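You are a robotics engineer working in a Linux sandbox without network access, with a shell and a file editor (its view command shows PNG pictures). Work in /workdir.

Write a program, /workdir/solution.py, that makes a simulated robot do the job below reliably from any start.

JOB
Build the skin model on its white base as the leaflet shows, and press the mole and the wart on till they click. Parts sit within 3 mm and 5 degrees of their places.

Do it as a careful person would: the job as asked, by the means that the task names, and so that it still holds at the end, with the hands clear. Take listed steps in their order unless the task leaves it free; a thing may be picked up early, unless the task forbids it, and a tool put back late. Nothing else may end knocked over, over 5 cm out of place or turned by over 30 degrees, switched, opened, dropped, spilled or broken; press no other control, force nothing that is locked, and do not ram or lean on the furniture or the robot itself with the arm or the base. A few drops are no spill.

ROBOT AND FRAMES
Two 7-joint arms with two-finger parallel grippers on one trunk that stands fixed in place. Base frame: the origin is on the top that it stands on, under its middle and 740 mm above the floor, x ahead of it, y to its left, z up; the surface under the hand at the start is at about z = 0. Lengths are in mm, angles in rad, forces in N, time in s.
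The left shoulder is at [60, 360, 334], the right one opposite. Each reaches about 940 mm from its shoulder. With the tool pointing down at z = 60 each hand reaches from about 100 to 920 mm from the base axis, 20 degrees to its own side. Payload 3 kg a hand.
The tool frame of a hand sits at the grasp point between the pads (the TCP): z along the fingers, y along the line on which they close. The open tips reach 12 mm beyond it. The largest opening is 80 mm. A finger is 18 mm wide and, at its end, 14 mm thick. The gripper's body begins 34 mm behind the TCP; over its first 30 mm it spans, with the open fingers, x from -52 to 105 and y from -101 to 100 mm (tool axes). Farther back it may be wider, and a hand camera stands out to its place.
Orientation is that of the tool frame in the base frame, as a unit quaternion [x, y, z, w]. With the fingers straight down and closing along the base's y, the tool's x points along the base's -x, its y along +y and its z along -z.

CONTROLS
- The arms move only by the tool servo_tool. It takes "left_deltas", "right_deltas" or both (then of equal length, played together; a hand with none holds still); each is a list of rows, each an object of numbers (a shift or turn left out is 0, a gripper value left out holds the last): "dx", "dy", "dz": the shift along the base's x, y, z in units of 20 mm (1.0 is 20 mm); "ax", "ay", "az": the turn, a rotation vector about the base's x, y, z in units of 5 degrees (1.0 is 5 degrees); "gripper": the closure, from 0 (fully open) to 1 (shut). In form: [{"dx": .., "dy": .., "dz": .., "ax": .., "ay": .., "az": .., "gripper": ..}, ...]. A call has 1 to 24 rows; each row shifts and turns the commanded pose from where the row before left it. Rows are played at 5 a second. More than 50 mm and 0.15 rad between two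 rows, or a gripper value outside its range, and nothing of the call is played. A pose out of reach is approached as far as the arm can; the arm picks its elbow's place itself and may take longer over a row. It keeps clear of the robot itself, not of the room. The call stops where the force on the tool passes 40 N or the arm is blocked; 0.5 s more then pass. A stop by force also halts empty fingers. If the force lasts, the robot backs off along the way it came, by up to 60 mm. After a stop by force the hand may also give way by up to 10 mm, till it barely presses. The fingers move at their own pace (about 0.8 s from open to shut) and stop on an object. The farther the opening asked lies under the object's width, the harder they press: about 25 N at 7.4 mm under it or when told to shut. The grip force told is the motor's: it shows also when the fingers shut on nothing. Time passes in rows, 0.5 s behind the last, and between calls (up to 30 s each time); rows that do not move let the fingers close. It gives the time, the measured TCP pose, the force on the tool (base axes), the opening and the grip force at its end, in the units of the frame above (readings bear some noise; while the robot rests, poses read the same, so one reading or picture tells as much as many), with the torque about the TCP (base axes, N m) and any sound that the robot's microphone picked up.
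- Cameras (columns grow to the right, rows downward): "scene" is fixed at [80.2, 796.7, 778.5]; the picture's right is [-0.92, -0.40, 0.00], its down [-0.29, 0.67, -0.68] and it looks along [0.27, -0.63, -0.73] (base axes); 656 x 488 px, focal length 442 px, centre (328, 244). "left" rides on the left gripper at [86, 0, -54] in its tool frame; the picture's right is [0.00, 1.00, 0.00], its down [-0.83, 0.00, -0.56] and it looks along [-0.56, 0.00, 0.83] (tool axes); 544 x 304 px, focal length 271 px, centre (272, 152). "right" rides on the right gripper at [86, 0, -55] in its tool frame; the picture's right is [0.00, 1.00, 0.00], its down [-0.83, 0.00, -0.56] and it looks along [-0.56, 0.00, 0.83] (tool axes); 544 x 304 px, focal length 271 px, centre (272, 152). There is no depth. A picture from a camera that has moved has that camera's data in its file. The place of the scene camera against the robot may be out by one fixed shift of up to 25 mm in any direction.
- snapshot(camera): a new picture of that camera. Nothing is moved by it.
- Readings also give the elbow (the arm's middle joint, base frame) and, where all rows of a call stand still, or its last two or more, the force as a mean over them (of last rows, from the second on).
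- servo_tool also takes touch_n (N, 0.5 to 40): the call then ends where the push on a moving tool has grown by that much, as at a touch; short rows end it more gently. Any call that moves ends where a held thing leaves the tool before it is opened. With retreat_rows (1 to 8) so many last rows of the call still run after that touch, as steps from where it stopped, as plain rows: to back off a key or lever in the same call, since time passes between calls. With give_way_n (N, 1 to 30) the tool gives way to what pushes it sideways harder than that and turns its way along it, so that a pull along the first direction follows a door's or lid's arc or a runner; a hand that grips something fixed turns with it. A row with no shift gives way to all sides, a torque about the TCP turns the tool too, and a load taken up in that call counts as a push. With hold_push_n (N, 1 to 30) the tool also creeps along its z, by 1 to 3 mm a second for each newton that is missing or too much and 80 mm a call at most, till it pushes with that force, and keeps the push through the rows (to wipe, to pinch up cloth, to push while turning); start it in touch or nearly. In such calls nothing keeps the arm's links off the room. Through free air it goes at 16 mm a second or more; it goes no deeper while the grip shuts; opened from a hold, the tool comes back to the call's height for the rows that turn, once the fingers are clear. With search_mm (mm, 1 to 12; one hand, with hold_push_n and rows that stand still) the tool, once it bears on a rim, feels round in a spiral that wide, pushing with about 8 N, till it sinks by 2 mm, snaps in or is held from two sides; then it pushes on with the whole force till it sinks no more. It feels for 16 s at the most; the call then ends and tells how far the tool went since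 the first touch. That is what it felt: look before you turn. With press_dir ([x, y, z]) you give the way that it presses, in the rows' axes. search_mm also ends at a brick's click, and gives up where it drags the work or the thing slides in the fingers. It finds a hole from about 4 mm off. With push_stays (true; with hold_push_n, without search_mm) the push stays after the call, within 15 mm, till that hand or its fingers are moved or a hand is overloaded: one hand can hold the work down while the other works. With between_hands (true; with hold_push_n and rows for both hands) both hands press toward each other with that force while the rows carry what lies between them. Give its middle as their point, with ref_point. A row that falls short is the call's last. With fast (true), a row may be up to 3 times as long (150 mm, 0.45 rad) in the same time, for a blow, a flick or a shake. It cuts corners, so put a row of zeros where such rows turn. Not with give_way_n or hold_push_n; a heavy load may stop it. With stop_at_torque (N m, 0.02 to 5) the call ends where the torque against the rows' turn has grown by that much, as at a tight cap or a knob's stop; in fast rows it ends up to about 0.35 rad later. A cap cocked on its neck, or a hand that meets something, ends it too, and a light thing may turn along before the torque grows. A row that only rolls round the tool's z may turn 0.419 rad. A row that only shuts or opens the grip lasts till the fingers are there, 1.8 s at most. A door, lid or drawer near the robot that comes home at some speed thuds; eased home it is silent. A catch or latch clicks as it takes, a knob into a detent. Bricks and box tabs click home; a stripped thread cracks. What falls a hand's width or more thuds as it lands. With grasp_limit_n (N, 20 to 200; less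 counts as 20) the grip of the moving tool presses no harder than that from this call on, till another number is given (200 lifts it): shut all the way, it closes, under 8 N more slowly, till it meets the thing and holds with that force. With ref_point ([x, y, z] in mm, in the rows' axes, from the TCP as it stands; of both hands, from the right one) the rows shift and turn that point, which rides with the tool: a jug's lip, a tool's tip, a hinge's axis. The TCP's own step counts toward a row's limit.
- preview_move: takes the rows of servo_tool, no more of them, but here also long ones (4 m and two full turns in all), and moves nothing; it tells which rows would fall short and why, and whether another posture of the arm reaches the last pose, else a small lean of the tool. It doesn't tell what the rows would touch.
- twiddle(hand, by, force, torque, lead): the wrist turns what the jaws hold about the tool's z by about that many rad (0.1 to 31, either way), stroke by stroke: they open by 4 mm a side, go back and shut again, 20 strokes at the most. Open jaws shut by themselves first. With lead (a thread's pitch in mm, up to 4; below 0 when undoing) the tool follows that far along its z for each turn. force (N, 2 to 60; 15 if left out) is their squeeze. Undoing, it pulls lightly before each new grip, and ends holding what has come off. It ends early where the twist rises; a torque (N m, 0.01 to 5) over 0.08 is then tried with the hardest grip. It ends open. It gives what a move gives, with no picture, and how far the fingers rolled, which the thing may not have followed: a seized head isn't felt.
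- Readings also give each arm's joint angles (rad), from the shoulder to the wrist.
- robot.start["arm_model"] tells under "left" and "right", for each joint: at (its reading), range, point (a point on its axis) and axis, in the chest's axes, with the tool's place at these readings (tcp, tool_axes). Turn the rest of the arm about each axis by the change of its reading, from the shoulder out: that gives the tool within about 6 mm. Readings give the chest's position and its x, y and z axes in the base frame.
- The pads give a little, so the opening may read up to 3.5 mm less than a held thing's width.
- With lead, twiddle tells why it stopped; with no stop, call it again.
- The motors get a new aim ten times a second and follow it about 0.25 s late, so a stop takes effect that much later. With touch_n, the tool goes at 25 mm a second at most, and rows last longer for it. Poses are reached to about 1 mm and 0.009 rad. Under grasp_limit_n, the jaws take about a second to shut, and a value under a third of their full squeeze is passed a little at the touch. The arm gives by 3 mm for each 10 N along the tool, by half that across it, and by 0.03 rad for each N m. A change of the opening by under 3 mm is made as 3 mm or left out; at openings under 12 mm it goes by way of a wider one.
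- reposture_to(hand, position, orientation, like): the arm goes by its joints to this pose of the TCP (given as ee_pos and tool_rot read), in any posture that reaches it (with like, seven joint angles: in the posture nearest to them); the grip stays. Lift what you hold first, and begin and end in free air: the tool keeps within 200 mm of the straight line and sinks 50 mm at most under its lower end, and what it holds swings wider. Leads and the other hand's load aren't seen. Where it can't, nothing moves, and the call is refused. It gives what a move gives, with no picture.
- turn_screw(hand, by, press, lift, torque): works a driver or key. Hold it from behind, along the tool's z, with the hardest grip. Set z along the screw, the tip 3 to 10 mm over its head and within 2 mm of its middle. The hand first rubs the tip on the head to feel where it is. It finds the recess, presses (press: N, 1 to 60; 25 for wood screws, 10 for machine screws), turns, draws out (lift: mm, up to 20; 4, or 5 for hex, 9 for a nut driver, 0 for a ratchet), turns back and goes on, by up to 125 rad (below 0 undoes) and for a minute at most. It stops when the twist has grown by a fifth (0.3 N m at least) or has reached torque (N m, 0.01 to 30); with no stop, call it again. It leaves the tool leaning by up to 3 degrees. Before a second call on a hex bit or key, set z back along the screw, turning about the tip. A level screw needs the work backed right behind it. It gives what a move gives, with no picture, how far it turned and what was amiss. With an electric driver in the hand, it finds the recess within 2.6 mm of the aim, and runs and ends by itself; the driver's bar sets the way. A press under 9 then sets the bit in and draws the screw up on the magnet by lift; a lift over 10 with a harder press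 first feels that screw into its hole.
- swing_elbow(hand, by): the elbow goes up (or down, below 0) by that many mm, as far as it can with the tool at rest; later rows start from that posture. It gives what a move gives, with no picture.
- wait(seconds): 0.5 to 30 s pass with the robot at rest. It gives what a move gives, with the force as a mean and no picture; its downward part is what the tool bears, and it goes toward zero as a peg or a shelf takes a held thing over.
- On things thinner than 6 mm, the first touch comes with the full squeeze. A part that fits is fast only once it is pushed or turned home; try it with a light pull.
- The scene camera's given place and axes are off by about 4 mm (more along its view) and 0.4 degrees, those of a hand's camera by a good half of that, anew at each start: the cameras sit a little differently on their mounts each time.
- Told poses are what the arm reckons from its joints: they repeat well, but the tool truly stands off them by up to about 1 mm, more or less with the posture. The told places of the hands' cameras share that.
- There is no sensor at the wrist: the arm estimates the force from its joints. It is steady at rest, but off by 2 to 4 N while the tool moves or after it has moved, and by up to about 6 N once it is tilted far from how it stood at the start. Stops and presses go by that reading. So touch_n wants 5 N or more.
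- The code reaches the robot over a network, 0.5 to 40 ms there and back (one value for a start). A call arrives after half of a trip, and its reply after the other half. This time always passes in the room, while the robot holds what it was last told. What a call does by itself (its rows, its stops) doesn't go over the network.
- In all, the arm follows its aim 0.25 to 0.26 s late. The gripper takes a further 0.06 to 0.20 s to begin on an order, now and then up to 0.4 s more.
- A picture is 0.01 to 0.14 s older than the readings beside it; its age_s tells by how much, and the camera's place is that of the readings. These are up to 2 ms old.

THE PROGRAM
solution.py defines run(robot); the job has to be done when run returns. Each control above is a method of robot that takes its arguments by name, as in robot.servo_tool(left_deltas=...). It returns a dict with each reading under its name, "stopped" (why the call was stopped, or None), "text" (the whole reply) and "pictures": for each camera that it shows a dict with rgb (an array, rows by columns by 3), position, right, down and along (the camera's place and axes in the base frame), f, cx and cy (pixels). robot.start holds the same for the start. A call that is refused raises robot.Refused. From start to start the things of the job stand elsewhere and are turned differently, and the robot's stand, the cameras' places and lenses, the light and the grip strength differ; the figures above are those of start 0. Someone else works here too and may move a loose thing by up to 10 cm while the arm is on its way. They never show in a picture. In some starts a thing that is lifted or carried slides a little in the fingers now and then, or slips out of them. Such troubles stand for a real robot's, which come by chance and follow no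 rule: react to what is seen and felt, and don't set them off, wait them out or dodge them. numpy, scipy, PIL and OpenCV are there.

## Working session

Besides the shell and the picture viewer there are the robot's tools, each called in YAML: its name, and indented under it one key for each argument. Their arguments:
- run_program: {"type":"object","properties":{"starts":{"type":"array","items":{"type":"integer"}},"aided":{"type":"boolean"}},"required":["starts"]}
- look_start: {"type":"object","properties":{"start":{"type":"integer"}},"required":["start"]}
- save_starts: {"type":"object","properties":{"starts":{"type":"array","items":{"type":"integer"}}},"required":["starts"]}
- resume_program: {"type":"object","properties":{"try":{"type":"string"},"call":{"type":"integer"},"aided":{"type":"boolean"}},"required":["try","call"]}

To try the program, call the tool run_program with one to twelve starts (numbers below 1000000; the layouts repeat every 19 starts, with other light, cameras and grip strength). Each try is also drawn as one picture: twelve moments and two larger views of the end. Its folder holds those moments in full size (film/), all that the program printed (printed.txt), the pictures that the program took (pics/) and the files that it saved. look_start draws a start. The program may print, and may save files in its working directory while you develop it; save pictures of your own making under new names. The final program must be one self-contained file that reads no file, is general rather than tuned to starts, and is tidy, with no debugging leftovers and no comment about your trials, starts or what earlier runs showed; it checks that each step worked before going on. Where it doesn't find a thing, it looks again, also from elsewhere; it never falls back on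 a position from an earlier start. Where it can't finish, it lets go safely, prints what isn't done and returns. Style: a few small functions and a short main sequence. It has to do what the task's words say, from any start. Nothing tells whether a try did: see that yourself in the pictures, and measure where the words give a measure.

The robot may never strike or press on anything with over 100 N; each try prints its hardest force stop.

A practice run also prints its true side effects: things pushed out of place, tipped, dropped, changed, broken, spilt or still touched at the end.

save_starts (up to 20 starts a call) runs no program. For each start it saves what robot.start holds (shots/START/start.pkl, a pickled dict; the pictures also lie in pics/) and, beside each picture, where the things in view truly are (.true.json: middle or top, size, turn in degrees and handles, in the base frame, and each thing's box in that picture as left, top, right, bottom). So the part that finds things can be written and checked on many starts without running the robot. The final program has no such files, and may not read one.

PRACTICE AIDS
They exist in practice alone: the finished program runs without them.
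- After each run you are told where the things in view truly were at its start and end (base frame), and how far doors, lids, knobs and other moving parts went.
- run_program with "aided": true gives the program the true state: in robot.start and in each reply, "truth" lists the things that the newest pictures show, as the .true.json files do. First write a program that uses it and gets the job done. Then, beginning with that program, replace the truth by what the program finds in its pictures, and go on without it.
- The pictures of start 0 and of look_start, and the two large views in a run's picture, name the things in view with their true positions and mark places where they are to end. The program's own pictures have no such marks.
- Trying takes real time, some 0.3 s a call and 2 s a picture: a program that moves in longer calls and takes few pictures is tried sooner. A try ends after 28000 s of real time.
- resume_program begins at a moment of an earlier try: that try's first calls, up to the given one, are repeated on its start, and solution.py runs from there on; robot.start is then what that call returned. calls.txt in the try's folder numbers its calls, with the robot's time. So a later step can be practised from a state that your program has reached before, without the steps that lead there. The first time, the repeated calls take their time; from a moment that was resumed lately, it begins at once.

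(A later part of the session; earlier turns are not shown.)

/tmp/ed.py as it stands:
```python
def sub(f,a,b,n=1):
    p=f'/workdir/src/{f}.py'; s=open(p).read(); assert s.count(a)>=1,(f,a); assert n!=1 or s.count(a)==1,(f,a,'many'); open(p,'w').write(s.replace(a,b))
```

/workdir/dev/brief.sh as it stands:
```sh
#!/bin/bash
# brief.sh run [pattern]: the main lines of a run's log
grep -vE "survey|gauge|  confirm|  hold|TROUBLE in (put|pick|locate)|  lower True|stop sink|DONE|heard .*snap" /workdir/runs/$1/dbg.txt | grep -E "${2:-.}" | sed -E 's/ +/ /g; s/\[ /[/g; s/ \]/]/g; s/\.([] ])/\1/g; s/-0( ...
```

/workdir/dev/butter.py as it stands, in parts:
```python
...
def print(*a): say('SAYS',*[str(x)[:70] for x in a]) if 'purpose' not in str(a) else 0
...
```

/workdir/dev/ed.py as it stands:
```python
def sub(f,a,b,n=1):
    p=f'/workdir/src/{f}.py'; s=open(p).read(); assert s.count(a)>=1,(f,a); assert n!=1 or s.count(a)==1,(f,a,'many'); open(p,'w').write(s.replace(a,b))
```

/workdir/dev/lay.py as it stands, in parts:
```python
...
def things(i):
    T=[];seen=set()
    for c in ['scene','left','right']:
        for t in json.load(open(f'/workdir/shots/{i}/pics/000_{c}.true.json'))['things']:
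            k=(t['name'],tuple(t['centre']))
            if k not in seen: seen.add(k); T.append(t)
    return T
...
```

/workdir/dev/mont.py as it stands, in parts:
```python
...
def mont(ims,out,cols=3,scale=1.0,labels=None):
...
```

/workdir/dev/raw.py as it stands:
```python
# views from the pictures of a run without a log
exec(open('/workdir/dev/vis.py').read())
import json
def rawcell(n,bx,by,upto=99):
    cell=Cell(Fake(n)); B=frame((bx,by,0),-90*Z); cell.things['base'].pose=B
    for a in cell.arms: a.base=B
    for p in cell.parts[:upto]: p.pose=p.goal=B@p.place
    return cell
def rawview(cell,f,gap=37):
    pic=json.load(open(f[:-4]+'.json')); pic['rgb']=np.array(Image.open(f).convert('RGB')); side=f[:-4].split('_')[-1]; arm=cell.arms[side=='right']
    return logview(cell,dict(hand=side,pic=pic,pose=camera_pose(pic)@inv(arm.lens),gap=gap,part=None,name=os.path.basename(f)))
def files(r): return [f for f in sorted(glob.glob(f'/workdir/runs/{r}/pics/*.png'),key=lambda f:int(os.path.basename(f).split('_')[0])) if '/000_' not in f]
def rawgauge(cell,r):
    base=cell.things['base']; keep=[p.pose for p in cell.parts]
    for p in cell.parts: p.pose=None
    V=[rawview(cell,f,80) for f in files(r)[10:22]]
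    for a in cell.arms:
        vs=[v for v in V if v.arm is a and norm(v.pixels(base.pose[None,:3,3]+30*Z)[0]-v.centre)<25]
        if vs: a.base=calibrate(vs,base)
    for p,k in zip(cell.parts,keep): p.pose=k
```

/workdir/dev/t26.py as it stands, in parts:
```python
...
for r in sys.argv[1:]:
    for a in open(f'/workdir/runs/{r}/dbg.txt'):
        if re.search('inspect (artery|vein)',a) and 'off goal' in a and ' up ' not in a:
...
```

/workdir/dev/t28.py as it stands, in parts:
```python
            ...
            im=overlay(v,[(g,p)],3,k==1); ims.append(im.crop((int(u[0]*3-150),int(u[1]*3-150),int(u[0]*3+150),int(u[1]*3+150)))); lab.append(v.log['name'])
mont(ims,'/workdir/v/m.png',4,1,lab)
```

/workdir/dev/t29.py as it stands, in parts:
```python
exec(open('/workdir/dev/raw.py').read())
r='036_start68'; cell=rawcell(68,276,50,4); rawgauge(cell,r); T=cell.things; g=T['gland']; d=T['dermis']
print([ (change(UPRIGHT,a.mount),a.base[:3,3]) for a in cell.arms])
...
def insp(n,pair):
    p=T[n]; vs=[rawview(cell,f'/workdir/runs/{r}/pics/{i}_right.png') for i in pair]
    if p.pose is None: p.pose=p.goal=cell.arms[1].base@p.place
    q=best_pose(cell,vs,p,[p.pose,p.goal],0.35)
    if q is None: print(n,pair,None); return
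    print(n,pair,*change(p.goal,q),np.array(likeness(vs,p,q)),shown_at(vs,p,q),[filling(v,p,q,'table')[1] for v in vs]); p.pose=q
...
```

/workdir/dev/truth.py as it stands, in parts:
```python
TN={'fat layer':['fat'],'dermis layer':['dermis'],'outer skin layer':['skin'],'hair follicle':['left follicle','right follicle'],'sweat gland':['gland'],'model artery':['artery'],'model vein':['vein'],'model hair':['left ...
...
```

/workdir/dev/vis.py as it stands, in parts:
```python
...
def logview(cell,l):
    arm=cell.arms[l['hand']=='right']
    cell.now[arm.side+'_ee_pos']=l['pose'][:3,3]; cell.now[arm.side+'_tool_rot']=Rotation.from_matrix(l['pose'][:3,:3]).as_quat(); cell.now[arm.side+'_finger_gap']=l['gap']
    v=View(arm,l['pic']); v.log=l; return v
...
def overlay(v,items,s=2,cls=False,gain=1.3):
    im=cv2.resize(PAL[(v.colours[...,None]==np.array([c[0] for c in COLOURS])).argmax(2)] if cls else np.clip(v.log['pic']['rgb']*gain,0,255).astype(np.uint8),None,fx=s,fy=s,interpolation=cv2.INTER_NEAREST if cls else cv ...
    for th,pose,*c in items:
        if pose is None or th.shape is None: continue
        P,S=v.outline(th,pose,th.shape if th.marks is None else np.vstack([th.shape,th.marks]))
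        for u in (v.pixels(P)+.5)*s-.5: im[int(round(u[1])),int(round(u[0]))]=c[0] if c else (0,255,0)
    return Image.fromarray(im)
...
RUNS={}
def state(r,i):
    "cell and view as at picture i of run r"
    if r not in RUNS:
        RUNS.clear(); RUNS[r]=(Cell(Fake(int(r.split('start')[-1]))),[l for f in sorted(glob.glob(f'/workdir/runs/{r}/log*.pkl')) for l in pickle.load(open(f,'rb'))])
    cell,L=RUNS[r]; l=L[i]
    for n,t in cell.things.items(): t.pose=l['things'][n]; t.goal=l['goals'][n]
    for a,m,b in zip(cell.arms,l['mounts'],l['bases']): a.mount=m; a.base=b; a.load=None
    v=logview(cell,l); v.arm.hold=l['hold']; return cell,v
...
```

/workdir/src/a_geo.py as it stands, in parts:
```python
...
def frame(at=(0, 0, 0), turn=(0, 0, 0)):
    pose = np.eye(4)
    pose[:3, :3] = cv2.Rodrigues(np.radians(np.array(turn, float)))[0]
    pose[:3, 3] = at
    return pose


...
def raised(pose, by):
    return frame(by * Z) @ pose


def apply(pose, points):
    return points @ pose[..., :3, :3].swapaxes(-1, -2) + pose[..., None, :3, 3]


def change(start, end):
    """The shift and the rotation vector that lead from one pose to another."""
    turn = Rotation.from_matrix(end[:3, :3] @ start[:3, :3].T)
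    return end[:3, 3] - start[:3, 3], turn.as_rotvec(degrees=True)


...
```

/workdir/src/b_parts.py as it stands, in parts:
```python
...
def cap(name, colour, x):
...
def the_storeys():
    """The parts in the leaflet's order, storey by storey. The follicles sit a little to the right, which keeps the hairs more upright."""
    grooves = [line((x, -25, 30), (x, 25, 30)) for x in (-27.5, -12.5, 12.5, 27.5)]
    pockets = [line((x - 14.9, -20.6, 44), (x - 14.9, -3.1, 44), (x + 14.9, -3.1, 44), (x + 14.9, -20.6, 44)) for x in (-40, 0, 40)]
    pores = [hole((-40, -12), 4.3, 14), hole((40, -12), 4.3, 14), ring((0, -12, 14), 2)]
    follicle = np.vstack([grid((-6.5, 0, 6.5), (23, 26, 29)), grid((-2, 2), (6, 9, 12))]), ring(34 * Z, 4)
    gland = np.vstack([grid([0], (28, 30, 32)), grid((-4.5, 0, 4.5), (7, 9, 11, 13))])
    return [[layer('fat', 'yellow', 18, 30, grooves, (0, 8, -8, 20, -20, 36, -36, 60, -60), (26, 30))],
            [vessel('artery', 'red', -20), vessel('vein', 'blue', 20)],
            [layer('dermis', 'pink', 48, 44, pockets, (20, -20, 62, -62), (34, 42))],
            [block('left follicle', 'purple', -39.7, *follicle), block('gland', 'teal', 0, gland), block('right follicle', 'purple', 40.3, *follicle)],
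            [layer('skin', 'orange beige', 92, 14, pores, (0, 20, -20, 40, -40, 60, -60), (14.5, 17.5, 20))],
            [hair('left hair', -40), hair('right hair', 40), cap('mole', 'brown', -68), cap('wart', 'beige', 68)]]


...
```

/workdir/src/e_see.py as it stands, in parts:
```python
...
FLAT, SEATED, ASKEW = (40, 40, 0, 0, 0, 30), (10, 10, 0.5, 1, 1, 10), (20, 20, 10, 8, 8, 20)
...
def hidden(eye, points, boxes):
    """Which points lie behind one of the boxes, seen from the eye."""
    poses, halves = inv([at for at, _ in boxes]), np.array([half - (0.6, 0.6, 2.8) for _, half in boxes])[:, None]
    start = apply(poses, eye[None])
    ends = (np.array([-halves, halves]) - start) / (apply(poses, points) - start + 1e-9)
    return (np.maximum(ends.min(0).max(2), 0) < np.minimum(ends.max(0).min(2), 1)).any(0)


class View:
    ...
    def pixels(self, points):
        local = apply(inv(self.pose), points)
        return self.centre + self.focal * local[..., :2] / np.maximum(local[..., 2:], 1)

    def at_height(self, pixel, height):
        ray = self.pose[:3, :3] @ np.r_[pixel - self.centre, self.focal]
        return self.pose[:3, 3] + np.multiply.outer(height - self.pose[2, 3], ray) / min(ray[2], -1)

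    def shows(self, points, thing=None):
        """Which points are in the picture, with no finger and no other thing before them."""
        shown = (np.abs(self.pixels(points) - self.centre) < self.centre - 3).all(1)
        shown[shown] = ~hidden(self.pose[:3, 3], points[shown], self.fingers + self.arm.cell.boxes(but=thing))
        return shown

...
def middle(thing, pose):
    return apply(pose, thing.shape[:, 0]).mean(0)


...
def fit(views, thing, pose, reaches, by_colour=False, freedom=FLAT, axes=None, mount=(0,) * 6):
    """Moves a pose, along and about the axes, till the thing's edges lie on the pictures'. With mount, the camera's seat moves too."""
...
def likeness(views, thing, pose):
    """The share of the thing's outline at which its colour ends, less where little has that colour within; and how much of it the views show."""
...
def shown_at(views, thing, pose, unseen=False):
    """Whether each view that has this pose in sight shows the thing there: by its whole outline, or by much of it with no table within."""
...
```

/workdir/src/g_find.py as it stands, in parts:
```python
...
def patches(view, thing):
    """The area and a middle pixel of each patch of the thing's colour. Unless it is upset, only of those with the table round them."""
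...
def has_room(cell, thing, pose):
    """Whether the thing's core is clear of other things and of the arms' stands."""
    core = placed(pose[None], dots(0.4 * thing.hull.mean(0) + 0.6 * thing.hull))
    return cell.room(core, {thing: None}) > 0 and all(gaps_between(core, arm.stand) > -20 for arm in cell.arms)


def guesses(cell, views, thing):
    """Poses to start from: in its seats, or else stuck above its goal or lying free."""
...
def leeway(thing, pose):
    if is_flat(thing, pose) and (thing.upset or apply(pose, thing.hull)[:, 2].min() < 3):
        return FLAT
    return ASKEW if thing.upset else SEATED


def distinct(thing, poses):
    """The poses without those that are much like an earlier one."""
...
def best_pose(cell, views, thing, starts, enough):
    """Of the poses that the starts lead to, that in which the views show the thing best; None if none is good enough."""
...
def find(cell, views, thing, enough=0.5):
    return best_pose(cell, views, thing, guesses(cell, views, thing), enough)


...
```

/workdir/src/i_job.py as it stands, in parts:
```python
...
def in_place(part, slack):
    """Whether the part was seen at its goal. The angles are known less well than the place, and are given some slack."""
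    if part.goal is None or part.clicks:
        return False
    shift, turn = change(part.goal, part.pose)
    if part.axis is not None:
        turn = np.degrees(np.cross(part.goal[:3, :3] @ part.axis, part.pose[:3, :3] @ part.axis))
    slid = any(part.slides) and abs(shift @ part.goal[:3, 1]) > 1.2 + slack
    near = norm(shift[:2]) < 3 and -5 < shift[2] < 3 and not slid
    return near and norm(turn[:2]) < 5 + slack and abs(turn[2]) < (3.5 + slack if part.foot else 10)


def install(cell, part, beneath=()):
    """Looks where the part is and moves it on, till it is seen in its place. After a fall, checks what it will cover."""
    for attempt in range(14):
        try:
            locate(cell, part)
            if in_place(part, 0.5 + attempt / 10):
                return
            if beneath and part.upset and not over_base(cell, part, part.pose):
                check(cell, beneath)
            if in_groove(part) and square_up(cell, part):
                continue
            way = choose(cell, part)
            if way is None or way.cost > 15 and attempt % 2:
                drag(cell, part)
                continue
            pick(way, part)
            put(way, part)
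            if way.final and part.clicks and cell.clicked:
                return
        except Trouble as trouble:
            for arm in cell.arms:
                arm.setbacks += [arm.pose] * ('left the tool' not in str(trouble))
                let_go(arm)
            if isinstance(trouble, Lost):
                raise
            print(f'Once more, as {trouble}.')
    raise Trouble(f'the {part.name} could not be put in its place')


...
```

```bash
cd /workdir && export OMP_NUM_THREADS=1 && cat > dev/t30.py <<'E'
exec(open('/workdir/dev/raw.py').read())
import re,collections
SH=[2.8]
def hidden(eye, points, boxes):
    poses, halves = inv([at for at, _ in boxes]), np.array([half - (0.6, 0.6, SH[0] if half[2]>20 else 2.8) for _, half in boxes])[:, None]
    start = apply(poses, eye[None])
    ends = (np.array([-halves, halves]) - start) / (apply(poses, points) - start + 1e-9)
    return (np.maximum(ends.min(0).max(2), 0) < np.minimum(ends.max(0).min(2), 1)).any(0)
R=collections.defaultdict(list)
def test(cell,views,part):
    global SEATED
    d=cell.things['dermis']
    for sh,zp in (2.8,.5),(3.6,.5),(4.4,.5),(3.6,.25),(4.4,.25),(5.5,.25):
        SH[0]=sh; SEATED=(10,10,zp,1,1,10)
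        for dz in (-2,-1,0,1,2,3):
            d.pose=raised(d.goal,dz); p=best_pose(cell,views,part,[part.goal],0.35)
            ok=p is not None and shown_at(views,part,p)
            if ok: part.pose=p; ok=in_place(part,0.5)
            R[sh,zp,dz].append((ok,*((change(part.goal,p)[0][2],norm(change(part.goal,p)[0][:2]),likeness(views,part,p)[0]) if ok else [np.nan]*3)))
for r in sys.argv[1:]:
    A=open(f'/workdir/runs/{r}/dbg.txt').read().split('\n')
    for a,b in zip(A,A[1:]):
        m=re.search('inspect (gland|left follicle|right follicle)',a)
        if m and 'DONE' in b and ' up ' not in a:
            i=int(re.search(r'#(\d+)',a).group(1)); cell,v=state(r,i); L=RUNS[r][1]
            test(cell,[logview(cell,L[i-1]),logview(cell,L[i])],cell.things[m.group(1)])
r='036_start68'; cell=rawcell(68,276,50,7); rawgauge(cell,r)
for pair in (394,396),(441,443),(451,453): test(cell,[rawview(cell,f'/workdir/runs/{r}/pics/{i}_right.png') for i in pair],cell.things['gland'])
for k,v in R.items():
    v=np.array(v,float)
    if k[2]==-2: print('\n',k[:2],len(v),'fails:',end=' ')
    print('%+d:%d'%(k[2],(v[:,0]==0).sum()),end=' ')
    if k[2]==0: print('(z',np.nanpercentile(v[:,1],(0,50,100)),'xy',np.nanpercentile(v[:,2],(50,100)),'like %.2f)'%np.nanmin(v[:,3]),end=' ')
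E
time python dev/t30.py 037_start68 037_start66 032_start2 032_start13 031_start9 031_start17 030_start29 030_start30 030_start33 030_start34 030_start36 030_start37 030_start38 030_start44
```

```text
 (2.8, 0.5) 73 fails: -2:0 -1:0 +0:0 (z [-1.65 -0.05  1.58] xy [0.95 2.06] like 0.82) +1:2 +2:17 +3:69 
 (3.6, 0.5) 73 fails: -2:0 -1:0 +0:0 (z [-1.67 -0.05  1.56] xy [0.93 2.1 ] like 0.80) +1:0 +2:2 +3:24 
 (4.4, 0.5) 73 fails: -2:0 -1:1 +0:0 (z [-1.66 -0.05  1.5 ] xy [0.94 2.1 ] like 0.79) +1:0 +2:0 +3:6 
 (3.6, 0.25) 73 fails: -2:0 -1:0 +0:0 (z [-1.28 -0.05  0.98] xy [0.93 2.22] like 0.81) +1:0 +2:1 +3:13 
 (4.4, 0.25) 73 fails: -2:2 -1:0 +0:0 (z [-1.25 -0.04  0.96] xy [0.92 2.23] like 0.80) +1:0 +2:0 +3:0 
 (5.5, 0.25) 73 fails: -2:2 -1:2 +0:0 (z [-1.21 -0.06  0.94] xy [0.95 2.25] like 0.78) +1:0 +2:0 +3:0 
real	1m54.420s
user	1m52.367s
sys	0m1.500s
```

```bash
cd /workdir && export OMP_NUM_THREADS=1 && python - <<'E'
exec(open('/workdir/dev/ed.py').read())
sub('e_see','''    """Which points lie behind one of the boxes, seen from the eye."""
    poses, halves = inv([at for at, _ in boxes]), np.array([half - (0.6, 0.6, 2.8) for _, half in boxes])[:, None]
''','''    """Which points lie behind one of the boxes, seen from the eye. The boxes are taken low, so that what is flush in a pocket shows."""
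    poses = inv([at for at, _ in boxes])
    halves = np.array([half - (0.6, 0.6, min(4, max(2.8, half[2] / 5.5))) for _, half in boxes])[:, None]
''')
sub('i_job','''            if in_place(part, 0.5 + attempt / 10):
''','''            if in_place(part, 0.5 + attempt / 10):
                part.pose = part.pose if part.foot else part.goal  # only a hair has more play than the camera's error
''')
E
cat > dev/t31.py <<'E'
import re,glob,numpy as np,pickle
for f in sorted(glob.glob('/workdir/runs/0[23][0-9]_*/dbg.txt')):
    r=f.split('/')[-2]
    if r[:3]<'028': continue
    A=open(f).read().split('\n'); L=None; last={}; grip={}
    for a,b in zip(A,A[1:]):
        m=re.search(r'choose (\w+ hair) (\w+) \S+ (\[.*?\]) tilt (\S+)',a)
        if m: grip[m.group(1)]=m.group(2)[0]+re.sub(r'[ .]+',' ',m.group(3))
        m=re.search('inspect (\\w+ hair) True',a)
        if m and 'DONE' in b: last.setdefault(m.group(1),[]).append(a)
    if not last: continue
    L=[l['truth'] for g in sorted(glob.glob(f[:-7]+'log*.pkl')) for l in pickle.load(open(g,'rb'))]
    s=''
    for n,aa in last.items():
        a=aa[-1]; i=int(re.search(r'#(\d+)',a).group(1)); c=np.array(re.search(r'True (?:\S+ )?\[(.*?)\]',a).group(1).split(),float)
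        t=min([t for T in L[i-3:i+1] for t in T if t['name']=='model hair'],key=lambda t:np.linalg.norm(t['centre']-c))
        W=[np.array(re.search(r'off goal \[(.*?)\] \[(.*?)\]',a).group(2).split(),float) for a in aa]
        s+=' | %s %s yaw %+d tilt %d = %.1f  seen '%(n[0],grip[n],t['yaw']+90,t['tilt'],np.hypot(t['yaw']+90,t['tilt']))+' '.join('%+.1f/%.1f'%(w[2],np.hypot(*w[:2])) for w in W)
    print(r[:3],r[9:],s)
E
python dev/t31.py
```

```text
028 10  | l r[ 4 0 77 ] yaw +2 tilt 1 = 2.2  seen +0.4/1.1 | r r[ 4 0 77 ] yaw -1 tilt 2 = 2.2  seen -0.2/1.6
028 13  | l r[ 4 0 77 ] yaw -1 tilt 1 = 1.4  seen +0.4/0.9 -1.7/0.9 | r l[ 4 0 77 ] yaw +0 tilt 2 = 2.0  seen +0.8/1.6 -0.3/1.6
028 14  | l r[ 4 0 77 ] yaw -2 tilt 1 = 2.2  seen -0.9/0.3 +0.2/0.8 | r r[ 4 0 77 ] yaw +0 tilt 3 = 3.0  seen -1.5/2.8 -0.3/2.9
028 16  | l r[ 0 0 48 ] yaw +0 tilt 1 = 1.0  seen -0.6/0.4 +0.2/0.7 | r r[ 4 0 77 ] yaw +3 tilt 1 = 3.2  seen +0.8/0.9 +1.4/0.8
028 4  | l r[ 4 0 77 ] yaw +0 tilt 2 = 2.0  seen -0.3/1.5 +0.9/1.6 | r r[ 4 0 77 ] yaw +0 tilt 1 = 1.0  seen -0.8/0.5 +1.7/0.8
028 8  | l r[ 4 0 77 ] yaw +0 tilt 4 = 4.0  seen -0.9/3.4 -1.3/3.8 | r r[ 4 0 77 ] yaw +0 tilt 3 = 3.0  seen -0.6/2.1 +0.6/2.4
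029 1  | l r[ 4 0 77 ] yaw -1 tilt 2 = 2.2  seen -0.1/2.5 +0.7/1.7 | r r[ 4 0 77 ] yaw +1 tilt 2 = 2.2  seen -0.6/2.0 +0.6/1.6
029 10  | l l[ 4 0 77 ] yaw +0 tilt 1 = 1.0  seen +2.5/1.2 +2.6/0.7 | r r[ 4 0 77 ] yaw +0 tilt 2 = 2.0  seen -0.4/1.4 -0.4/1.5
029 12  | l r[ 4 0 77 ] yaw +1 tilt 1 = 1.4  seen -0.4/1.3 +0.2/1.3 | r r[ 4 0 77 ] yaw +1 tilt 3 = 3.2  seen +1.8/2.6 -0.2/2.7
030 29  | l r[ 4 0 77 ] yaw +1 tilt 2 = 2.2  seen +0.5/2.1 +2.1/1.9 | r r[ 4 0 77 ] yaw +2 tilt 3 = 3.6  seen +2.7/2.6 -1.0/2.7
030 30  | l l[ 4 0 77 ] yaw +0 tilt 2 = 2.0  seen -1.4/2.0 -1.1/2.0 | r r[ 4 0 77 ] yaw -1 tilt 2 = 2.2  seen -1.3/1.0 -2.0/1.2
030 33  | l r[ 4 0 77 ] yaw +0 tilt 3 = 3.0  seen -0.7/2.7 +0.2/2.6 | r r[ 4 0 77 ] yaw -1 tilt 2 = 2.2  seen -0.5/1.3 +1.4/1.3
030 34  | l r[ 4 0 77 ] yaw -2 tilt 4 = 4.5  seen -0.5/3.6 +3.0/3.6 | r r[ 4 0 77 ] yaw +2 tilt 4 = 4.5  seen -0.6/3.4 -1.2/3.3
030 36  | l r[ 4 0 77 ] yaw +1 tilt 2 = 2.2  seen +0.4/2.0 +0.6/2.0 | r r[ 4 0 77 ] yaw +0 tilt 1 = 1.0  seen +0.2/0.6 +0.0/0.5
030 37  | l r[ 4 0 77 ] yaw +0 tilt 3 = 3.0  seen -0.5/2.6 -0.6/2.5 | r r[ 4 0 77 ] yaw -1 tilt 2 = 2.2  seen -1.9/1.3 -2.7/1.6
030 38  | l r[ 4 0 77 ] yaw +1 tilt 1 = 1.4  seen +0.1/0.9 -1.4/1.4 | r r[ 4 0 77 ] yaw -2 tilt 2 = 2.8  seen -1.5/0.8 -2.8/1.2
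030 44  | l r[ 4 0 77 ] yaw +3 tilt 2 = 3.6  seen +1.9/1.5 +2.5/1.7 | r r[ 4 0 77 ] yaw -1 tilt 1 = 1.4  seen -0.1/1.0 -2.0/1.4
031 17  | l r[ 4 0 77 ] yaw -1 tilt 2 = 2.2  seen -3.6/1.8 -2.7/2.0 | r r[ 4 0 77 ] yaw -1 tilt 1 = 1.4  seen -2.7/0.9 -1.1/0.7
031 2  | l r[ 4 0 77 ] yaw +0 tilt 3 = 3.0  seen +0.1/2.7 -2.0/2.4 | r r[ 4 0 77 ] yaw +0 tilt 1 = 1.0  seen +1.0/1.1 -1.3/0.9
031 34  | l r[ 4 0 77 ] yaw -1 tilt 3 = 3.2  seen +0.0/2.3 +0.6/2.7 | r r[ 4 0 77 ] yaw +1 tilt 3 = 3.2  seen +0.8/2.2 +2.1/2.7
031 7  | l l[ 4 0 77 ] yaw +1 tilt 1 = 1.4  seen -0.0/1.0 +2.1/0.4 | r l[ 4 0 77 ] yaw +0 tilt 2 = 2.0  seen +1.2/1.6 +1.3/1.6
031 9  | l l[ 4 0 77 ] yaw +0 tilt 2 = 2.0  seen +0.6/1.0 -1.7/2.1 | r l[ 4 0 77 ] yaw -1 tilt 1 = 1.4  seen -2.6/1.1 -2.4/0.9
032 13  | l r[ 4 0 77 ] yaw -1 tilt 2 = 2.2  seen -1.1/1.3 -0.4/1.4 | r l[ 4 0 77 ] yaw -2 tilt 1 = 2.2  seen -1.1/0.6 -2.0/0.5
032 2  | l r[ 4 0 77 ] yaw +1 tilt 1 = 1.4  seen -1.2/1.1 -0.9/0.7 | r l[ 4 0 77 ] yaw -1 tilt 2 = 2.2  seen -2.7/2.1 -1.1/1.3
037 66  | l l[ 4 0 77 ] yaw +3 tilt 2 = 3.6  seen +2.2/1.9 +2.4/1.9 | r r[ 0 0 48 ] yaw +2 tilt 3 = 3.6  seen +1.7/2.7 +1.0/2.7
037 68  | l l[ 4 0 77 ] yaw +0 tilt 1 = 1.0  seen -0.4/0.6 +0.5/0.4 | r r[ 4 0 77 ] yaw +2 tilt 4 = 4.5  seen +1.8/3.1 +2.1/3.3
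```

```bash
cd /workdir && python - <<'E'
exec(open('/workdir/dev/ed.py').read())
sub('i_job','''    return near and norm(turn[:2]) < 5 + slack and abs(turn[2]) < (3.5 + slack if part.foot else 10)
''','''    return near and (norm(turn) < 3.4 + slack if part.foot else norm(turn[:2]) < 5 + slack and abs(turn[2]) < 10)
''')
E
grep -n -B9 -A6 "falls short" runs/037_start68/dbg.txt | sed -E 's/ +/ /g' | cut -c1-190 | head -40; grep -c refused runs/037*/dbg.txt; dev/brief.sh 037_start66 "choose|DRAG|TROUBLE" 120
```

```text
140- 963 #152 c581 confirm err [ 0.5 0.5 -0. 0. ] tilt 0/0
141- 972 #154 c589 hold err [ 0.5 0.3 -0.1 0. ] tilt 0/0 gap 20.5 slid [-0. 0. 0.1] [-0. 0. 0.]
142- 979 #154 c593 lower True 1.4 [-2.2 -0.6 2.9]
143- 988 #154 c601 heard snap
144- 990 #154 c602 press True [-1.5 -1.8 -0.1] grip 35.1
145- 994 #154 c605 DONE mole
146-1003 #156 c613 inspect wart True [ 176.5 -324.6 9.4] err [ 0.5 0.4 -0. 0. ] tilt 0/0
147-1003 #156 c613 choose wart left 6.6 [ 0. 0. 20.] tilt -32>-33 
148-1015 #157 c617 confirm err [-0.7 0.3 -0. 0. ] tilt 0/0
149:1018 #157 c619 TROUBLE in pick the left arm falls short
150-1033 #159 c629 inspect wart True [ 175.9 -324.7 9.4] err [-0.1 0.3 -0. 0. ] tilt 0/0
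151-1033 #159 c629 choose wart right 8.1 [ 3.9 1. 18. ] tilt 54>55 
152-1040 #160 c632 confirm err [ 0.5 0.6 -0. 0. ] tilt 0/0
153-1042 #161 c634 confirm err [-0.5 0.7 -0. 0. ] tilt 0/0
154-1048 #162 c640 confirm err [-1.2 1.1 -0. 0. ] tilt 0/0
155-1058 #164 c648 hold err [ 0.5 -0.5 -0. 0. ] tilt 4/1 gap 20.3 slid [-0. -0.5 0.1] [-0. 0.1 0. ]
runs/037_start66/dbg.txt:2
runs/037_start68/dbg.txt:0
#43 choose fat left 3.2 [8 0 26] tilt 0>0 
#52 choose artery right 8.8 [-1.9 10 8.8] tilt 26>24 RELAY [400 -250 7] up [-0.2 0 1]
#59 choose artery left 3.3 [-2.1 0 9.8] tilt 0>0 
#68 choose vein right 7.2 [4.1 0 9.1] tilt 23>-12 
#79 choose dermis right 7.0 [-20 0 42] tilt 35>35 RELAY [400 -50 0] up [0 0 1]
#86 choose dermis left 3.9 [20 0 34] tilt 0>0 
#95 choose left follicle left 2.7 [0 0 38] tilt 0>0 
#104 choose gland left 2.7 [0 0 38] tilt 0>0 
#113 choose right follicle left 2.7 [0 0 38] tilt 0>0 
#126 choose skin left 6.0 [-20 0 20] tilt -11>-11 
#137 choose left hair right 5.1 [4 0 77] tilt 35>35 RELAY [272.2 -209.9 64.8] up [0 0 1]
#146 choose left hair left 2.3 [4 0 77] tilt 2>0 
#155 choose left hair left 2.7 [4 0 77] tilt 1>0 
#164 choose left hair left 2.7 [4 0 77] tilt -1>0 
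#177 choose right hair right 7.8 [0 0 48] tilt 55>55 
#220 choose mole left 2.6 [0 0 20] tilt 0>0 
#227 choose wart right 5.7 [0 0 20] tilt 24>24 
```

```bash
cd /workdir && grep -E "inspect (left|right) hair" runs/037_start66/dbg.txt | sed -E 's/ +/ /g' | cut -c1-190; echo; grep -E "inspect .* False" runs/0{28,30,35,37}_*/dbg.txt | sed -E 's/ +/ /g; s/dbg.txt: ?[0-9]+//' | cut -c6-170
```

```text
 814 #137 c537 inspect left hair True [ 343.4 -662.5 56.3] err [-0.7 -0.2 -0.7 -0.5] tilt 2/1
 883 #146 c575 inspect left hair True [ 275.6 -207.9 114.7] err [ 0.1 0.5 -0.4 3.9] tilt 2/2
 940 #155 c611 inspect left hair True [ 271.1 -212.8 114.8] err [-0.3 -0.1 -0.3 -0.8] tilt 2/1 off goal [-0. 0.1 1.1] [ 1. -1.1 -5.8]
 996 #164 c646 inspect left hair True [ 272.6 -213.3 114.8] err [-0.8 -0.5 -0.2 -4.4] tilt 0/1 off goal [-0.4 -1.3 1. ] [-0.2 1.1 -5.3]
1053 #173 c682 inspect left hair True [ 272.5 -213.4 114.8] err [-0.3 0.4 -0.3 -0.8] tilt 2/2 off goal [0.4 0.4 1.2] [ 1.9 -0.3 2.2]
1077 #177 c694 inspect right hair True [ 337.4 -619.5 56.2] err [-0.7 -1.2 -0.8 -2.2] tilt 2/1
1139 #186 c731 inspect right hair True [ 273.6 -293.4 114.5] err [-0.3 0.4 -0.7 -0.1] tilt 3/3 off goal [1. 1.4 1.2] [ 2.7 -0.3 1.7]
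1427 #236 c930 inspect left hair True [ 272.5 -213.6 115. ] err [-0.3 0.1 -0.2 -0.6] tilt 2/2 off goal [0.5 0.1 1.3] [ 1.9 -0.4 2.4]
1443 #240 c938 inspect right hair True [ 273.4 -293.5 114.9] err [-0.5 0.3 -0.3 -0.8] tilt 3/3 off goal [0.5 1.4 1.5] [2.7 0.2 1. ]

028_start10/ #153 c593 inspect wart False 0.00 [ 112.9 -466. 9.4] -
028_start10/ #156 c605 inspect wart False 0.00 [ 113.4 -465.8 9.4] err [0.4 0.2 0. 0. ] tilt 0/0
028_start10/ #159 c616 inspect wart False 0.00 [ 113.4 -466. 9.4] up [0. 0. 1.] err [0.4 0. 0. 0. ] tilt 0/0
028_start10/ #169 c652 inspect wart False 0.00 [ 112.9 -465.9 9.4] up [0. 0. 1.] -
028_start10/ #179 c684 inspect wart False 0.00 [ 112.5 -465.6 9.4] up [0. 0. 1.] -
028_start14/ #27 c86 inspect fat False 0.84 [121.1 126.6 15. ] err [ 0.1 -0.4 0. 0.6] tilt 0/0
028_start14/ #158 c679 inspect skin False 0.92 [ 449.9 -104.6 7. ] up [0. 0. 1.] err [-0.1 0.4 0. -0.6] tilt 0/0
030_start29/ #95 c338 inspect gland False 0.72 [ 406.3 -162.9 17. ] err [1.7 0.6 0. 0.4] tilt 0/0
030_start33/ #63 c254 inspect dermis False 0.75 [ 443.3 -341. 22. ] err [-0.7 -0. 0. -0.1] tilt 0/0
030_start34/ #121 c484 inspect right hair False 0.75 [ 96.9 -423.7 3.2] err [-414.4 -290.9 -52.8 107.9] tilt 3/90
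030_start34/ #128 c517 inspect right hair False 0.77 [ 96.6 -424. 3.2] up [0. 1. 0.] err [-414.7 -291.1 -52.8 108. ] tilt 3/90
030_start34/ #135 c551 inspect right hair False 0.81 [ 96.3 -424.3 3.2] up [0. 1. 0.] err [-415. -291.4 -52.8 107.9] tilt 3/90
030_start36/ #124 c476 inspect skin False 0.87 [442.9 146.4 7. ] err [-0.1 -0.6 0. 0.4] tilt 0/0
030_start37/ #26 c81 inspect fat False 0.86 [241.1 666.7 15. ] err [ 0.1 0.7 0. -0.3] tilt 0/0
```

```bash
cd /workdir && export OMP_NUM_THREADS=1 && grep -E "survey .* None|inspect mole" runs/0{28,29,30,31,32,35,37}_*/dbg.txt | grep -E "None|start66" | sed -E 's/ +/ /g; s/dbg.txt: ?[0-9]+//' | cut -c6-150; cat > dev/t32.py <<'E'
exec(open('/workdir/dev/raw.py').read())
r='037_start66'; cell,v=state(r,195); L=RUNS[r][1]; m=cell.things['mole']; print(m.pose)
P=frame((486,-63,0)); ims=[];lab=[]
for i in list(range(0,20))+list(range(187,217)):
    w=logview(cell,L[i])
    if w.shows(apply(P,m.shape[:,0]),m).mean()>.5:
        u=w.pixels(middle(m,P)[None])[0]
        print(i,w.arm.side,np.array(likeness([w],m,P)),[(int(a),p.round()) for a,p in patches(w,m) if norm(p-u)<15],int(cv2.contourArea(cv2.convexHull(np.float32(w.pixels(apply(P,m.shape[::5,0])))))))
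        if i>180 and len(ims)<16:
          for k in 0,1:
            im=overlay(w,[(m,P)],5,k==1); ims.append(im.crop((int(u[0]*5-90),int(u[1]*5-90),int(u[0]*5+90),int(u[1]*5+90)))); lab.append(i)
mont(ims,'/workdir/v/m.png',8,1,lab)
E
python dev/t32.py
```

```text
028_start10/ #31 c97 survey tub None -
029_start10/ #31 c100 survey tub None -
030_start29/ #31 c95 survey tub None -
030_start38/ #31 c96 survey tub None -
031_start17/ #41 c125 survey mole None -
031_start2/ #31 c95 survey tub None -
037_start66/ #41 c129 survey mole None -
037_start66/ #220 c835 inspect mole True [486. -63.3 9.4] up [0. 0. 1.] err [ 0. -0.3 0. 0. ] tilt 0/0
None
3 left [1. 1.] [(72, array([167., 191.]))] 125
7 right [0.42 1.  ] [(81, array([532.,  61.]))] 179
8 right [0.99 1.  ] [(58, array([293., 183.]))] 111
9 right [0.88 0.96] [(52, array([175., 265.]))] 115
18 left [1. 1.] [(169, array([ 65., 219.]))] 289
190 left [1.   0.94] [(67, array([193., 224.]))] 119
195 right [0.96 1.  ] [(55, array([301., 176.]))] 113
196 right [0.82 1.  ] [(56, array([146., 244.]))] 123
204 right [0.61 1.  ] [(72, array([529.,  70.]))] 171
205 right [1. 1.] [(60, array([299., 178.]))] 113
206 right [0.87 1.  ] [(56, array([134., 226.]))] 126
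214 right [0.54 1.  ] [(84, array([529.,  60.]))] 177
215 right [0.98 1.  ] [(56, array([302., 174.]))] 114
```

```bash
cd /workdir && export OMP_NUM_THREADS=1 && grep survey runs/037_start66/dbg.txt | sed -E 's/ +/ /g' | cut -c15-110; cat > dev/t33.py <<'E'
exec(open('/workdir/dev/raw.py').read())
for r in '037_start66','031_start17':
    cell,v=state(r,41); L=RUNS[r][1]; m=cell.things['mole']
    t=[t for l in L[:41] for t in l['truth'] if 'mole' in t['name']][0]; P=frame(np.array(t['centre'])*(1,1,0)); print(r,t['centre'],has_room(cell,m,P))
    views=[logview(cell,L[i]) for i in range(42)]
    G=[g for g in guesses(cell,views,m) if norm(g[:3,3]-P[:3,3])<30]; print([g[:3,3].round() for g in G])
    for start in distinct(m,G):
        near = [view for view in views if view.shows(apply(start, m.shape[::7, 0]), m).mean() > 0.05]
        pose=fit(near,m,start,(10,5,3),True,leeway(m,start)); print(pose[:3,3],likeness(near,m,pose),[round(likeness([w],m,pose)[0],1) for w in near])
    for w in views[:10]:
        for area,px in patches(w,m):
            if norm(px-w.pixels(middle(m,P)[None])[0])<15: print(area,w.at_height(px,middle(m,m.stances[0])[2]),w.shows(middle(m,P)[None],m))
E
python dev/t33.py
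```

```text
survey fat [467.2 119.8 0. ] err [ 0.2 -0.2 0. 0.3] tilt 0/0
survey artery [ 322.7 -524.9 20. ] err [-0.3 -0.9 -0. 0.3] tilt 9/1
survey vein [ 328.5 -569.1 19.5] err [-0.5 -0.1 -0.5 0.2] tilt 9/0
survey dermis [ 194.7 -506. 0. ] err [-0.3 -1. 0. -0.3] tilt 0/0
survey left follicle [ 389.7 -341.7 -0. ] err [ 0.1 0.2 -0. -0.2] tilt 0/0
survey gland [ 477. -254. 0.] err [ 0.5 -0.5 0. -0. ] tilt 0/0
survey right follicle [529.9 -67.1 0. ] err [ 0.6 -0.1 0. -1. ] tilt 0/0
survey skin [134.8 -62.3 0. ] err [-0.2 -0.3 0. 0.1] tilt 0/0
survey left hair [ 342.3 -662.4 7.6] err [ 0.2 -1. -0.4 -0.3] tilt 2/0
survey right hair [ 336. -618.8 7.8] err [-0.1 -1.3 -0.2 -3.2] tilt 2/0
survey mole None -
survey wart [ 551. -553.3 -0. ] err [-0. 0.7 -0. 0. ] tilt 0/0
survey leaflet [ 692.4 -226.6 0. ] err [ 0.4 -1.6 0. -0.3] tilt 0/0
survey tub [ 747.9 -848.1 0. ] -
survey base [ 276. -249.8 -0.3] err [ 0. 0.1 -0.3 -0. ] tilt 0/0
survey rest [ 331.4 -591.2 0. ] err [ 0.4 -1.2 0. -0.5] tilt 0/0
037_start66 [486.0, -63.0, 8.0] True
[array([485., -63.,  -0.]), array([483., -67.,  -0.]), array([486., -64.,  -0.]), array([486., -63.,  -0.]), array([481., -66.,  -0.]), array([482., -67.,  -0.]), array([485., -65.,   0.]), array([485., -63.,  -0.]), array([484., -66.,   0.]), array([486., -64.,  -0.]), array([485., -63.,  -0.]), array([486., -62.,  -0.]), array([486., -63.,  -0.]), array([482., -66.,   0.]), array([486., -64.,  -0.])]
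[489.14 -58.69  -0.  ] (np.float64(0.4683244506312158), np.float64(12.733335293759188)) [np.float64(0.5), np.float64(0.2), np.float64(0.5), np.float64(0.5), np.float64(1.0), np.float64(1.0), np.float64(0.5), np.float64(1.0), np.float64(0.4), np.float64(0.3), np.float64(0.4), np.float64(0.5), np.float64(0.5), np.float64(0.9), np.float64(0.1), np.float64(0.5)]
72 [485.44 -62.61   9.41] [ True]
81 [483.14 -66.58   9.41] [ True]
58 [486.02 -64.26   9.41] [ True]
52 [485.5  -62.8    9.41] [ True]
031_start17 [572.0, 587.0, 8.0] True
[array([571., 586.,  -0.]), array([570., 586.,  -0.]), array([572., 586.,  -0.]), array([570., 586.,  -0.]), array([570., 587.,  -0.]), array([571., 587.,  -0.]), array([571., 586.,  -0.]), array([569., 587.,  -0.]), array([571., 587.,  -0.])]
[577.77 590.33  -0.  ] (np.float64(0.4390230641903214), np.float64(9.0)) [np.float64(0.5), np.float64(0.3), np.float64(0.5), np.float64(0.5), np.float64(0.4), np.float64(0.5), np.float64(0.5), np.float64(0.4), np.float64(0.4)]
89 [571.09 586.22   9.41] [ True]
52 [569.91 586.34   9.41] [ True]
68 [571.53 586.5    9.41] [ True]
```

```bash
cd /workdir && export OMP_NUM_THREADS=1 && cat > dev/t34.py <<'E'
exec(open('/workdir/dev/raw.py').read())
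import collections
R=collections.defaultdict(list)
def sc(near,th,p): s,seen=likeness(near,th,p); return s*seen/(seen+.3)
for r in sys.argv[2:]:
    cell,v=state(r,0); L=RUNS[r][1]; n=[i for i,l in enumerate(L) if 'survey' in l['tag']]
    cell,v=state(r,n[-1]+1); views=[logview(cell,L[i]) for i in n[:20]+n[-2:]]
    seen=[t for l in L[:n[-1]] for t in l['truth'] or []]
    for th in cell.parts+[cell.things['rest']]:
        ts=[np.array(t['centre']) for t in seen if t['name'] in TN and th.name in TN[t['name']]]
        if not ts: continue
        best=np.zeros((2,2))
        for start in distinct(th,guesses(cell,views,th)):
            near=[w for w in views if w.shows(apply(start,th.shape[::7,0]),th).mean()>.05]
            if not near: continue
            p=fit(near,th,start,(10,5,3),True,leeway(th,start)); a,b=sc(near,th,p),sc(near,th,start)
            k=int(min(norm(middle(th,p)-t) for t in ts)>20); best[k]=np.maximum(best[k],(a,max(a,b)))
        R[th.name.split()[-1]].append(best.ravel())
pickle.dump(dict(R),open(sys.argv[1],'wb'))
E
(python dev/t34.py /tmp/a.pkl 037_start66 037_start68 031_start17 031_start7 031_start9 032_start2 032_start13 035_start0 035_start12 035_start14 029_start1 029_start6 &
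python dev/t34.py /tmp/b.pkl 030_start29 030_start30 030_start33 030_start34 030_start36 030_start37 030_start38 030_start44 028_start4 028_start8 028_start10 028_start16; wait)
python - <<'E'
import pickle,numpy as np
a,b=(pickle.load(open(f'/tmp/{k}.pkl','rb')) for k in 'ab')
for n in a:
    v=np.array(a[n]+b[n]); print(n,len(v),'true old',np.sort(v[:,0])[:4].round(2),'new',np.sort(v[:,1])[:4].round(2),'| false old',np.sort(v[:,2])[-2:].round(2),'new',np.sort(v[:,3])[-2:].round(2))
E
```

```text
fat 24 true old [0.8  0.81 0.82 0.88] new [0.8  0.81 0.82 0.88] | false old [0.56 0.62] new [0.56 0.62]
artery 24 true old [0.78 0.78 0.8  0.8 ] new [0.78 0.78 0.8  0.8 ] | false old [0.16 0.19] new [0.16 0.19]
vein 24 true old [0.8  0.86 0.86 0.88] new [0.8  0.86 0.86 0.88] | false old [0.16 0.2 ] new [0.16 0.2 ]
dermis 24 true old [0.78 0.81 0.83 0.85] new [0.78 0.81 0.83 0.85] | false old [0.49 0.5 ] new [0.49 0.5 ]
follicle 48 true old [0.74 0.76 0.76 0.77] new [0.74 0.76 0.76 0.77] | false old [0. 0.] new [0. 0.]
gland 24 true old [0.69 0.69 0.75 0.79] new [0.69 0.69 0.75 0.79] | false old [0.06 0.21] new [0.06 0.21]
skin 24 true old [0.75 0.85 0.88 0.88] new [0.75 0.85 0.88 0.88] | false old [0.6  0.69] new [0.6  0.69]
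hair 48 true old [0.66 0.73 0.75 0.75] new [0.66 0.73 0.75 0.75] | false old [0. 0.] new [0. 0.]
mole 24 true old [0.35 0.47 0.53 0.53] new [0.57 0.62 0.64 0.68] | false old [0.42 0.54] new [0.42 0.54]
wart 24 true old [0.87 0.87 0.87 0.91] new [0.87 0.87 0.87 0.91] | false old [0.66 0.67] new [0.72 0.73]
rest 24 true old [0.   0.03 0.19 0.25] new [0.   0.03 0.19 0.25] | false old [0.61 0.64] new [0.61 0.64]
```

```bash
cd /workdir && export OMP_NUM_THREADS=1 && cat > dev/t35.py <<'E'
exec(open('/workdir/dev/raw.py').read())
import re
def sc(near,th,p): s,seen=likeness(near,th,p); return s*seen/(seen+.3)
for r in sys.argv[1:]:
    cell,v=state(r,0); L=RUNS[r][1]; n=[i for i,l in enumerate(L) if 'survey' in l['tag']]
    cell,v=state(r,n[-1]+1); views=[logview(cell,L[i]) for i in n[:20]+n[-2:]]
    t=np.array([t for l in L[:n[-1]] for t in l['truth'] if 'mole' in t['name']][0]['centre']); th=cell.things['mole']; out=[]
    for col in 'brown','brown black':
        th.colours=col; best=np.zeros((2,2))
        for start in distinct(th,guesses(cell,views,th)):
            near=[w for w in views if w.shows(apply(start,th.shape[::7,0]),th).mean()>.05]
            if not near: continue
            p=fit(near,th,start,(10,5,3),True,leeway(th,start)); a,b=sc(near,th,p),sc(near,th,start)
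            k=int(norm(middle(th,p)-t)>20); best[k]=np.maximum(best[k],(a,max(a,b)))
        out.append(best.ravel())
    a=[a for a in open(f'/workdir/runs/{r}/dbg.txt') if 'inspect mole True' in a]
    if a:
        i=int(re.search(r'#(\d+)',a[0]).group(1)); cell,v=state(r,i); vs=[logview(cell,L[i-1]),v]
        t=np.array([t for l in L[i-1:i+1] for t in l['truth'] if 'mole' in t['name']][-1]['centre'])
        for col in 'brown','brown black':
            th.colours=col; p=best_pose(cell,vs,th,[th.pose],.35); out.append(None if p is None else '%.1f/%.2f'%(norm((p[:3,3]-t)[:2]),likeness(vs,th,p)[0]))
    print(r[9:],*out,flush=True)
E
(python dev/t35.py 037_start66 037_start68 031_start17 031_start7 031_start9 032_start2 032_start13 035_start0 035_start12 035_start14 029_start1 029_start6 &
python dev/t35.py 030_start29 030_start30 030_start33 030_start34 030_start36 030_start37 030_start38 030_start44 028_start4 028_start8 028_start10 028_start16; wait)
```

```text
29 [0.86 0.87 0.   0.  ] [0.93 0.93 0.56 0.56] 0.6/1.00 0.6/1.00
66 [0.47 0.85 0.   0.  ] [0.91 0.95 0.31 0.31] 7.4/0.78 5.5/0.50
30 [0.8  0.84 0.   0.  ] [0.85 0.85 0.15 0.15] 0.1/1.00 0.1/0.96
68 [0.89 0.89 0.18 0.24] [0.89 0.89 0.53 0.54] 0.2/1.00 0.2/1.00
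33 [0.87 0.87 0.   0.  ] [0.87 0.87 0.62 0.62] 0.3/1.00 0.3/1.00
17 [0.35 0.91 0.   0.  ] [0.91 0.91 0.64 0.64] 7.1/0.56 None
34 [0.63 0.8  0.   0.  ] [0.9  0.9  0.53 0.53] 0.9/1.00 0.9/1.00
7 [0.85 0.87 0.   0.  ] [0.92 0.94 0.47 0.47] 0.3/0.97 0.3/0.96
36 [0.79 0.87 0.   0.  ] [0.87 0.87 0.61 0.61] 0.9/1.00 0.9/1.00
9 [0.56 0.64 0.   0.  ] [0.85 0.85 0.47 0.47] 0.5/1.00 0.5/1.00
37 [0.61 0.89 0.   0.  ] [0.91 0.91 0.2  0.32] 1.2/1.00 1.2/1.00
2 [0.78 0.87 0.   0.  ] [0.89 0.89 0.27 0.27] 1.0/1.00 1.0/1.00
38 [0.54 0.57 0.   0.  ] [0.85 0.85 0.05 0.05] 0.5/1.00 0.5/1.00
13 [0.98 0.98 0.   0.  ] [0.98 0.98 0.57 0.57] 0.5/1.00 0.5/1.00
44 [0.93 0.94 0.   0.  ] [0.96 0.96 0.69 0.69] 0.4/1.00 0.4/1.00
0 [0.53 0.62 0.42 0.42] [0.89 0.89 0.59 0.59]
4 [0.89 0.89 0.   0.  ] [0.93 0.93 0.24 0.24] 1.0/1.00 1.0/1.00
12 [0.6  0.93 0.54 0.54] [0.93 0.93 0.49 0.49]
8 [0.91 0.91 0.06 0.06] [0.91 0.91 0.59 0.59] 0.3/1.00 0.3/1.00
14 [0.65 0.76 0.   0.  ] [0.89 0.89 0.47 0.47]
10 [0.94 0.94 0.07 0.1 ] [0.94 0.94 0.58 0.58] 0.8/1.00 0.8/1.00
1 [0.91 0.91 0.   0.  ] [0.93 0.93 0.27 0.27] 0.5/1.00 0.5/1.00
16 [0.53 0.68 0.   0.  ] [0.94 0.94 0.41 0.41] 0.4/1.00 0.4/1.00
6 [0.96 0.96 0.   0.  ] [0.97 0.97 0.5  0.5 ]
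```

```bash
cd /workdir && export OMP_NUM_THREADS=1 && python - <<'E'
exec(open('/workdir/dev/ed.py').read())
sub('b_parts',"cap('mole', 'brown', -68)","cap('mole', 'brown black', -68)")
E
cat > dev/t36.py <<'E'
exec(open('/workdir/dev/raw.py').read())
import re
for r in sys.argv[1:]:
    cell,v=state(r,0); L=RUNS[r][1]; n=[i for i,l in enumerate(L) if 'survey' in l['tag']]
    cell,v=state(r,n[-1]+1); views=[logview(cell,L[i]) for i in n[:20]+n[-2:]]
    t=np.array([t for l in L[:n[-1]] for t in l['truth'] if 'mole' in t['name']][0]['centre']); th=cell.things['mole']; th.upset=False
    p=find(cell,views,th); out=['survey',None if p is None else '%.1f'%norm((p[:3,3]-t)[:2])]
    for a in [a for a in open(f'/workdir/runs/{r}/dbg.txt') if 'inspect mole' in a]:
        i=int(re.search(r'#(\d+)',a).group(1)); cell,v=state(r,i); th.upset=' up ' in a; k=4 if th.upset else 2; vs=[logview(cell,L[j]) for j in range(i-k+1,i+1)]
        T=[t for l in L[i-k+1:i+1] for t in l['truth'] if 'mole' in t['name']][-1]; t=np.array(T['centre'])
        p=best_pose(cell,vs,th,[th.pose]+(guesses(cell,vs,th) if th.upset else []),.35)
        out.append('None' if p is None else '%s%.1f %s tilt %d/%d'%('U'*th.upset,norm((middle(th,p)-t)[:2]),shown_at(vs,th,p),T['tilt'],np.degrees(np.arccos(np.clip(p[2,2],-1,1)))))
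        if th.upset and 'locate' in L[i-4]['tag']:
            p=find(cell,[logview(cell,L[j]) for j in range(i-6,i-3)],th); out.append('near: '+('None' if p is None else '%.1f'%norm(middle(th,p)-t)))
    print(r,*out,flush=True)
E
(python dev/t36.py 037_start66 037_start68 031_start17 031_start7 031_start9 031_start2 031_start34 032_start13 035_start0 035_start12 035_start14 029_start1 029_start6 &
python dev/t36.py 029_start10 029_start12 030_start29 030_start30 030_start33 030_start34 030_start36 030_start37 030_start38 030_start44 028_start4 028_start8 028_start10 028_start16; wait)
```

```text
037_start66 survey 0.8 U0.3 True tilt 0/0 near: 2.0
037_start68 survey 0.8 0.2 True tilt 0/0
029_start10 survey 1.5 0.8 True tilt 0/0 U0.3 True tilt 180/180 near: 1.6 U1.4 True tilt 90/90 U1.0 True tilt 90/90 U0.4 True tilt 0/0
029_start12 survey 0.3 0.5 True tilt 0/0 U0.3 True tilt 0/0 near: 1.5
030_start29 survey 1.0 0.6 True tilt 0/0
030_start30 survey 0.6 0.1 True tilt 0/0
031_start17 survey 0.8 U0.7 True tilt 0/0 near: 434.5 U0.5 True tilt 180/180 near: 2.0 U1.5 True tilt 85/90 U0.5 True tilt 0/0
030_start33 survey 1.3 0.3 True tilt 0/0
030_start34 survey 1.5 0.9 True tilt 0/0
030_start36 survey 0.9 0.9 True tilt 0/0
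031_start7 survey 2.1 0.3 True tilt 0/0 U0.6 True tilt 0/0 near: 1.5
030_start37 survey 0.8 1.2 True tilt 0/0
030_start38 survey 0.9 0.5 True tilt 0/0
030_start44 survey 1.8 0.4 True tilt 0/0
028_start4 survey 1.0 1.0 True tilt 0/0
028_start8 survey 0.8 0.3 True tilt 0/0
031_start9 survey 2.1 0.5 True tilt 0/0 U1.8 True tilt 85/90 near: 2.2 U1.5 True tilt 85/90 U0.1 True tilt 0/0
028_start10 survey 1.7 0.8 True tilt 0/0
028_start16 survey 0.7 0.4 True tilt 0/0
031_start2 survey 0.7 0.9 True tilt 0/0 U1.2 True tilt 85/90 near: 0.7 U0.2 True tilt 0/0
031_start34 survey 1.6 0.8 True tilt 0/0 U0.2 True tilt 0/0 near: 1.7
032_start13 survey 0.8 0.5 True tilt 0/0
035_start0 survey 1.9
035_start12 survey 0.5
035_start14 survey 1.3
029_start1 survey 1.8 0.5 True tilt 0/0 U1.1 True tilt 0/0 near: 2.0
029_start6 survey 1.1
```

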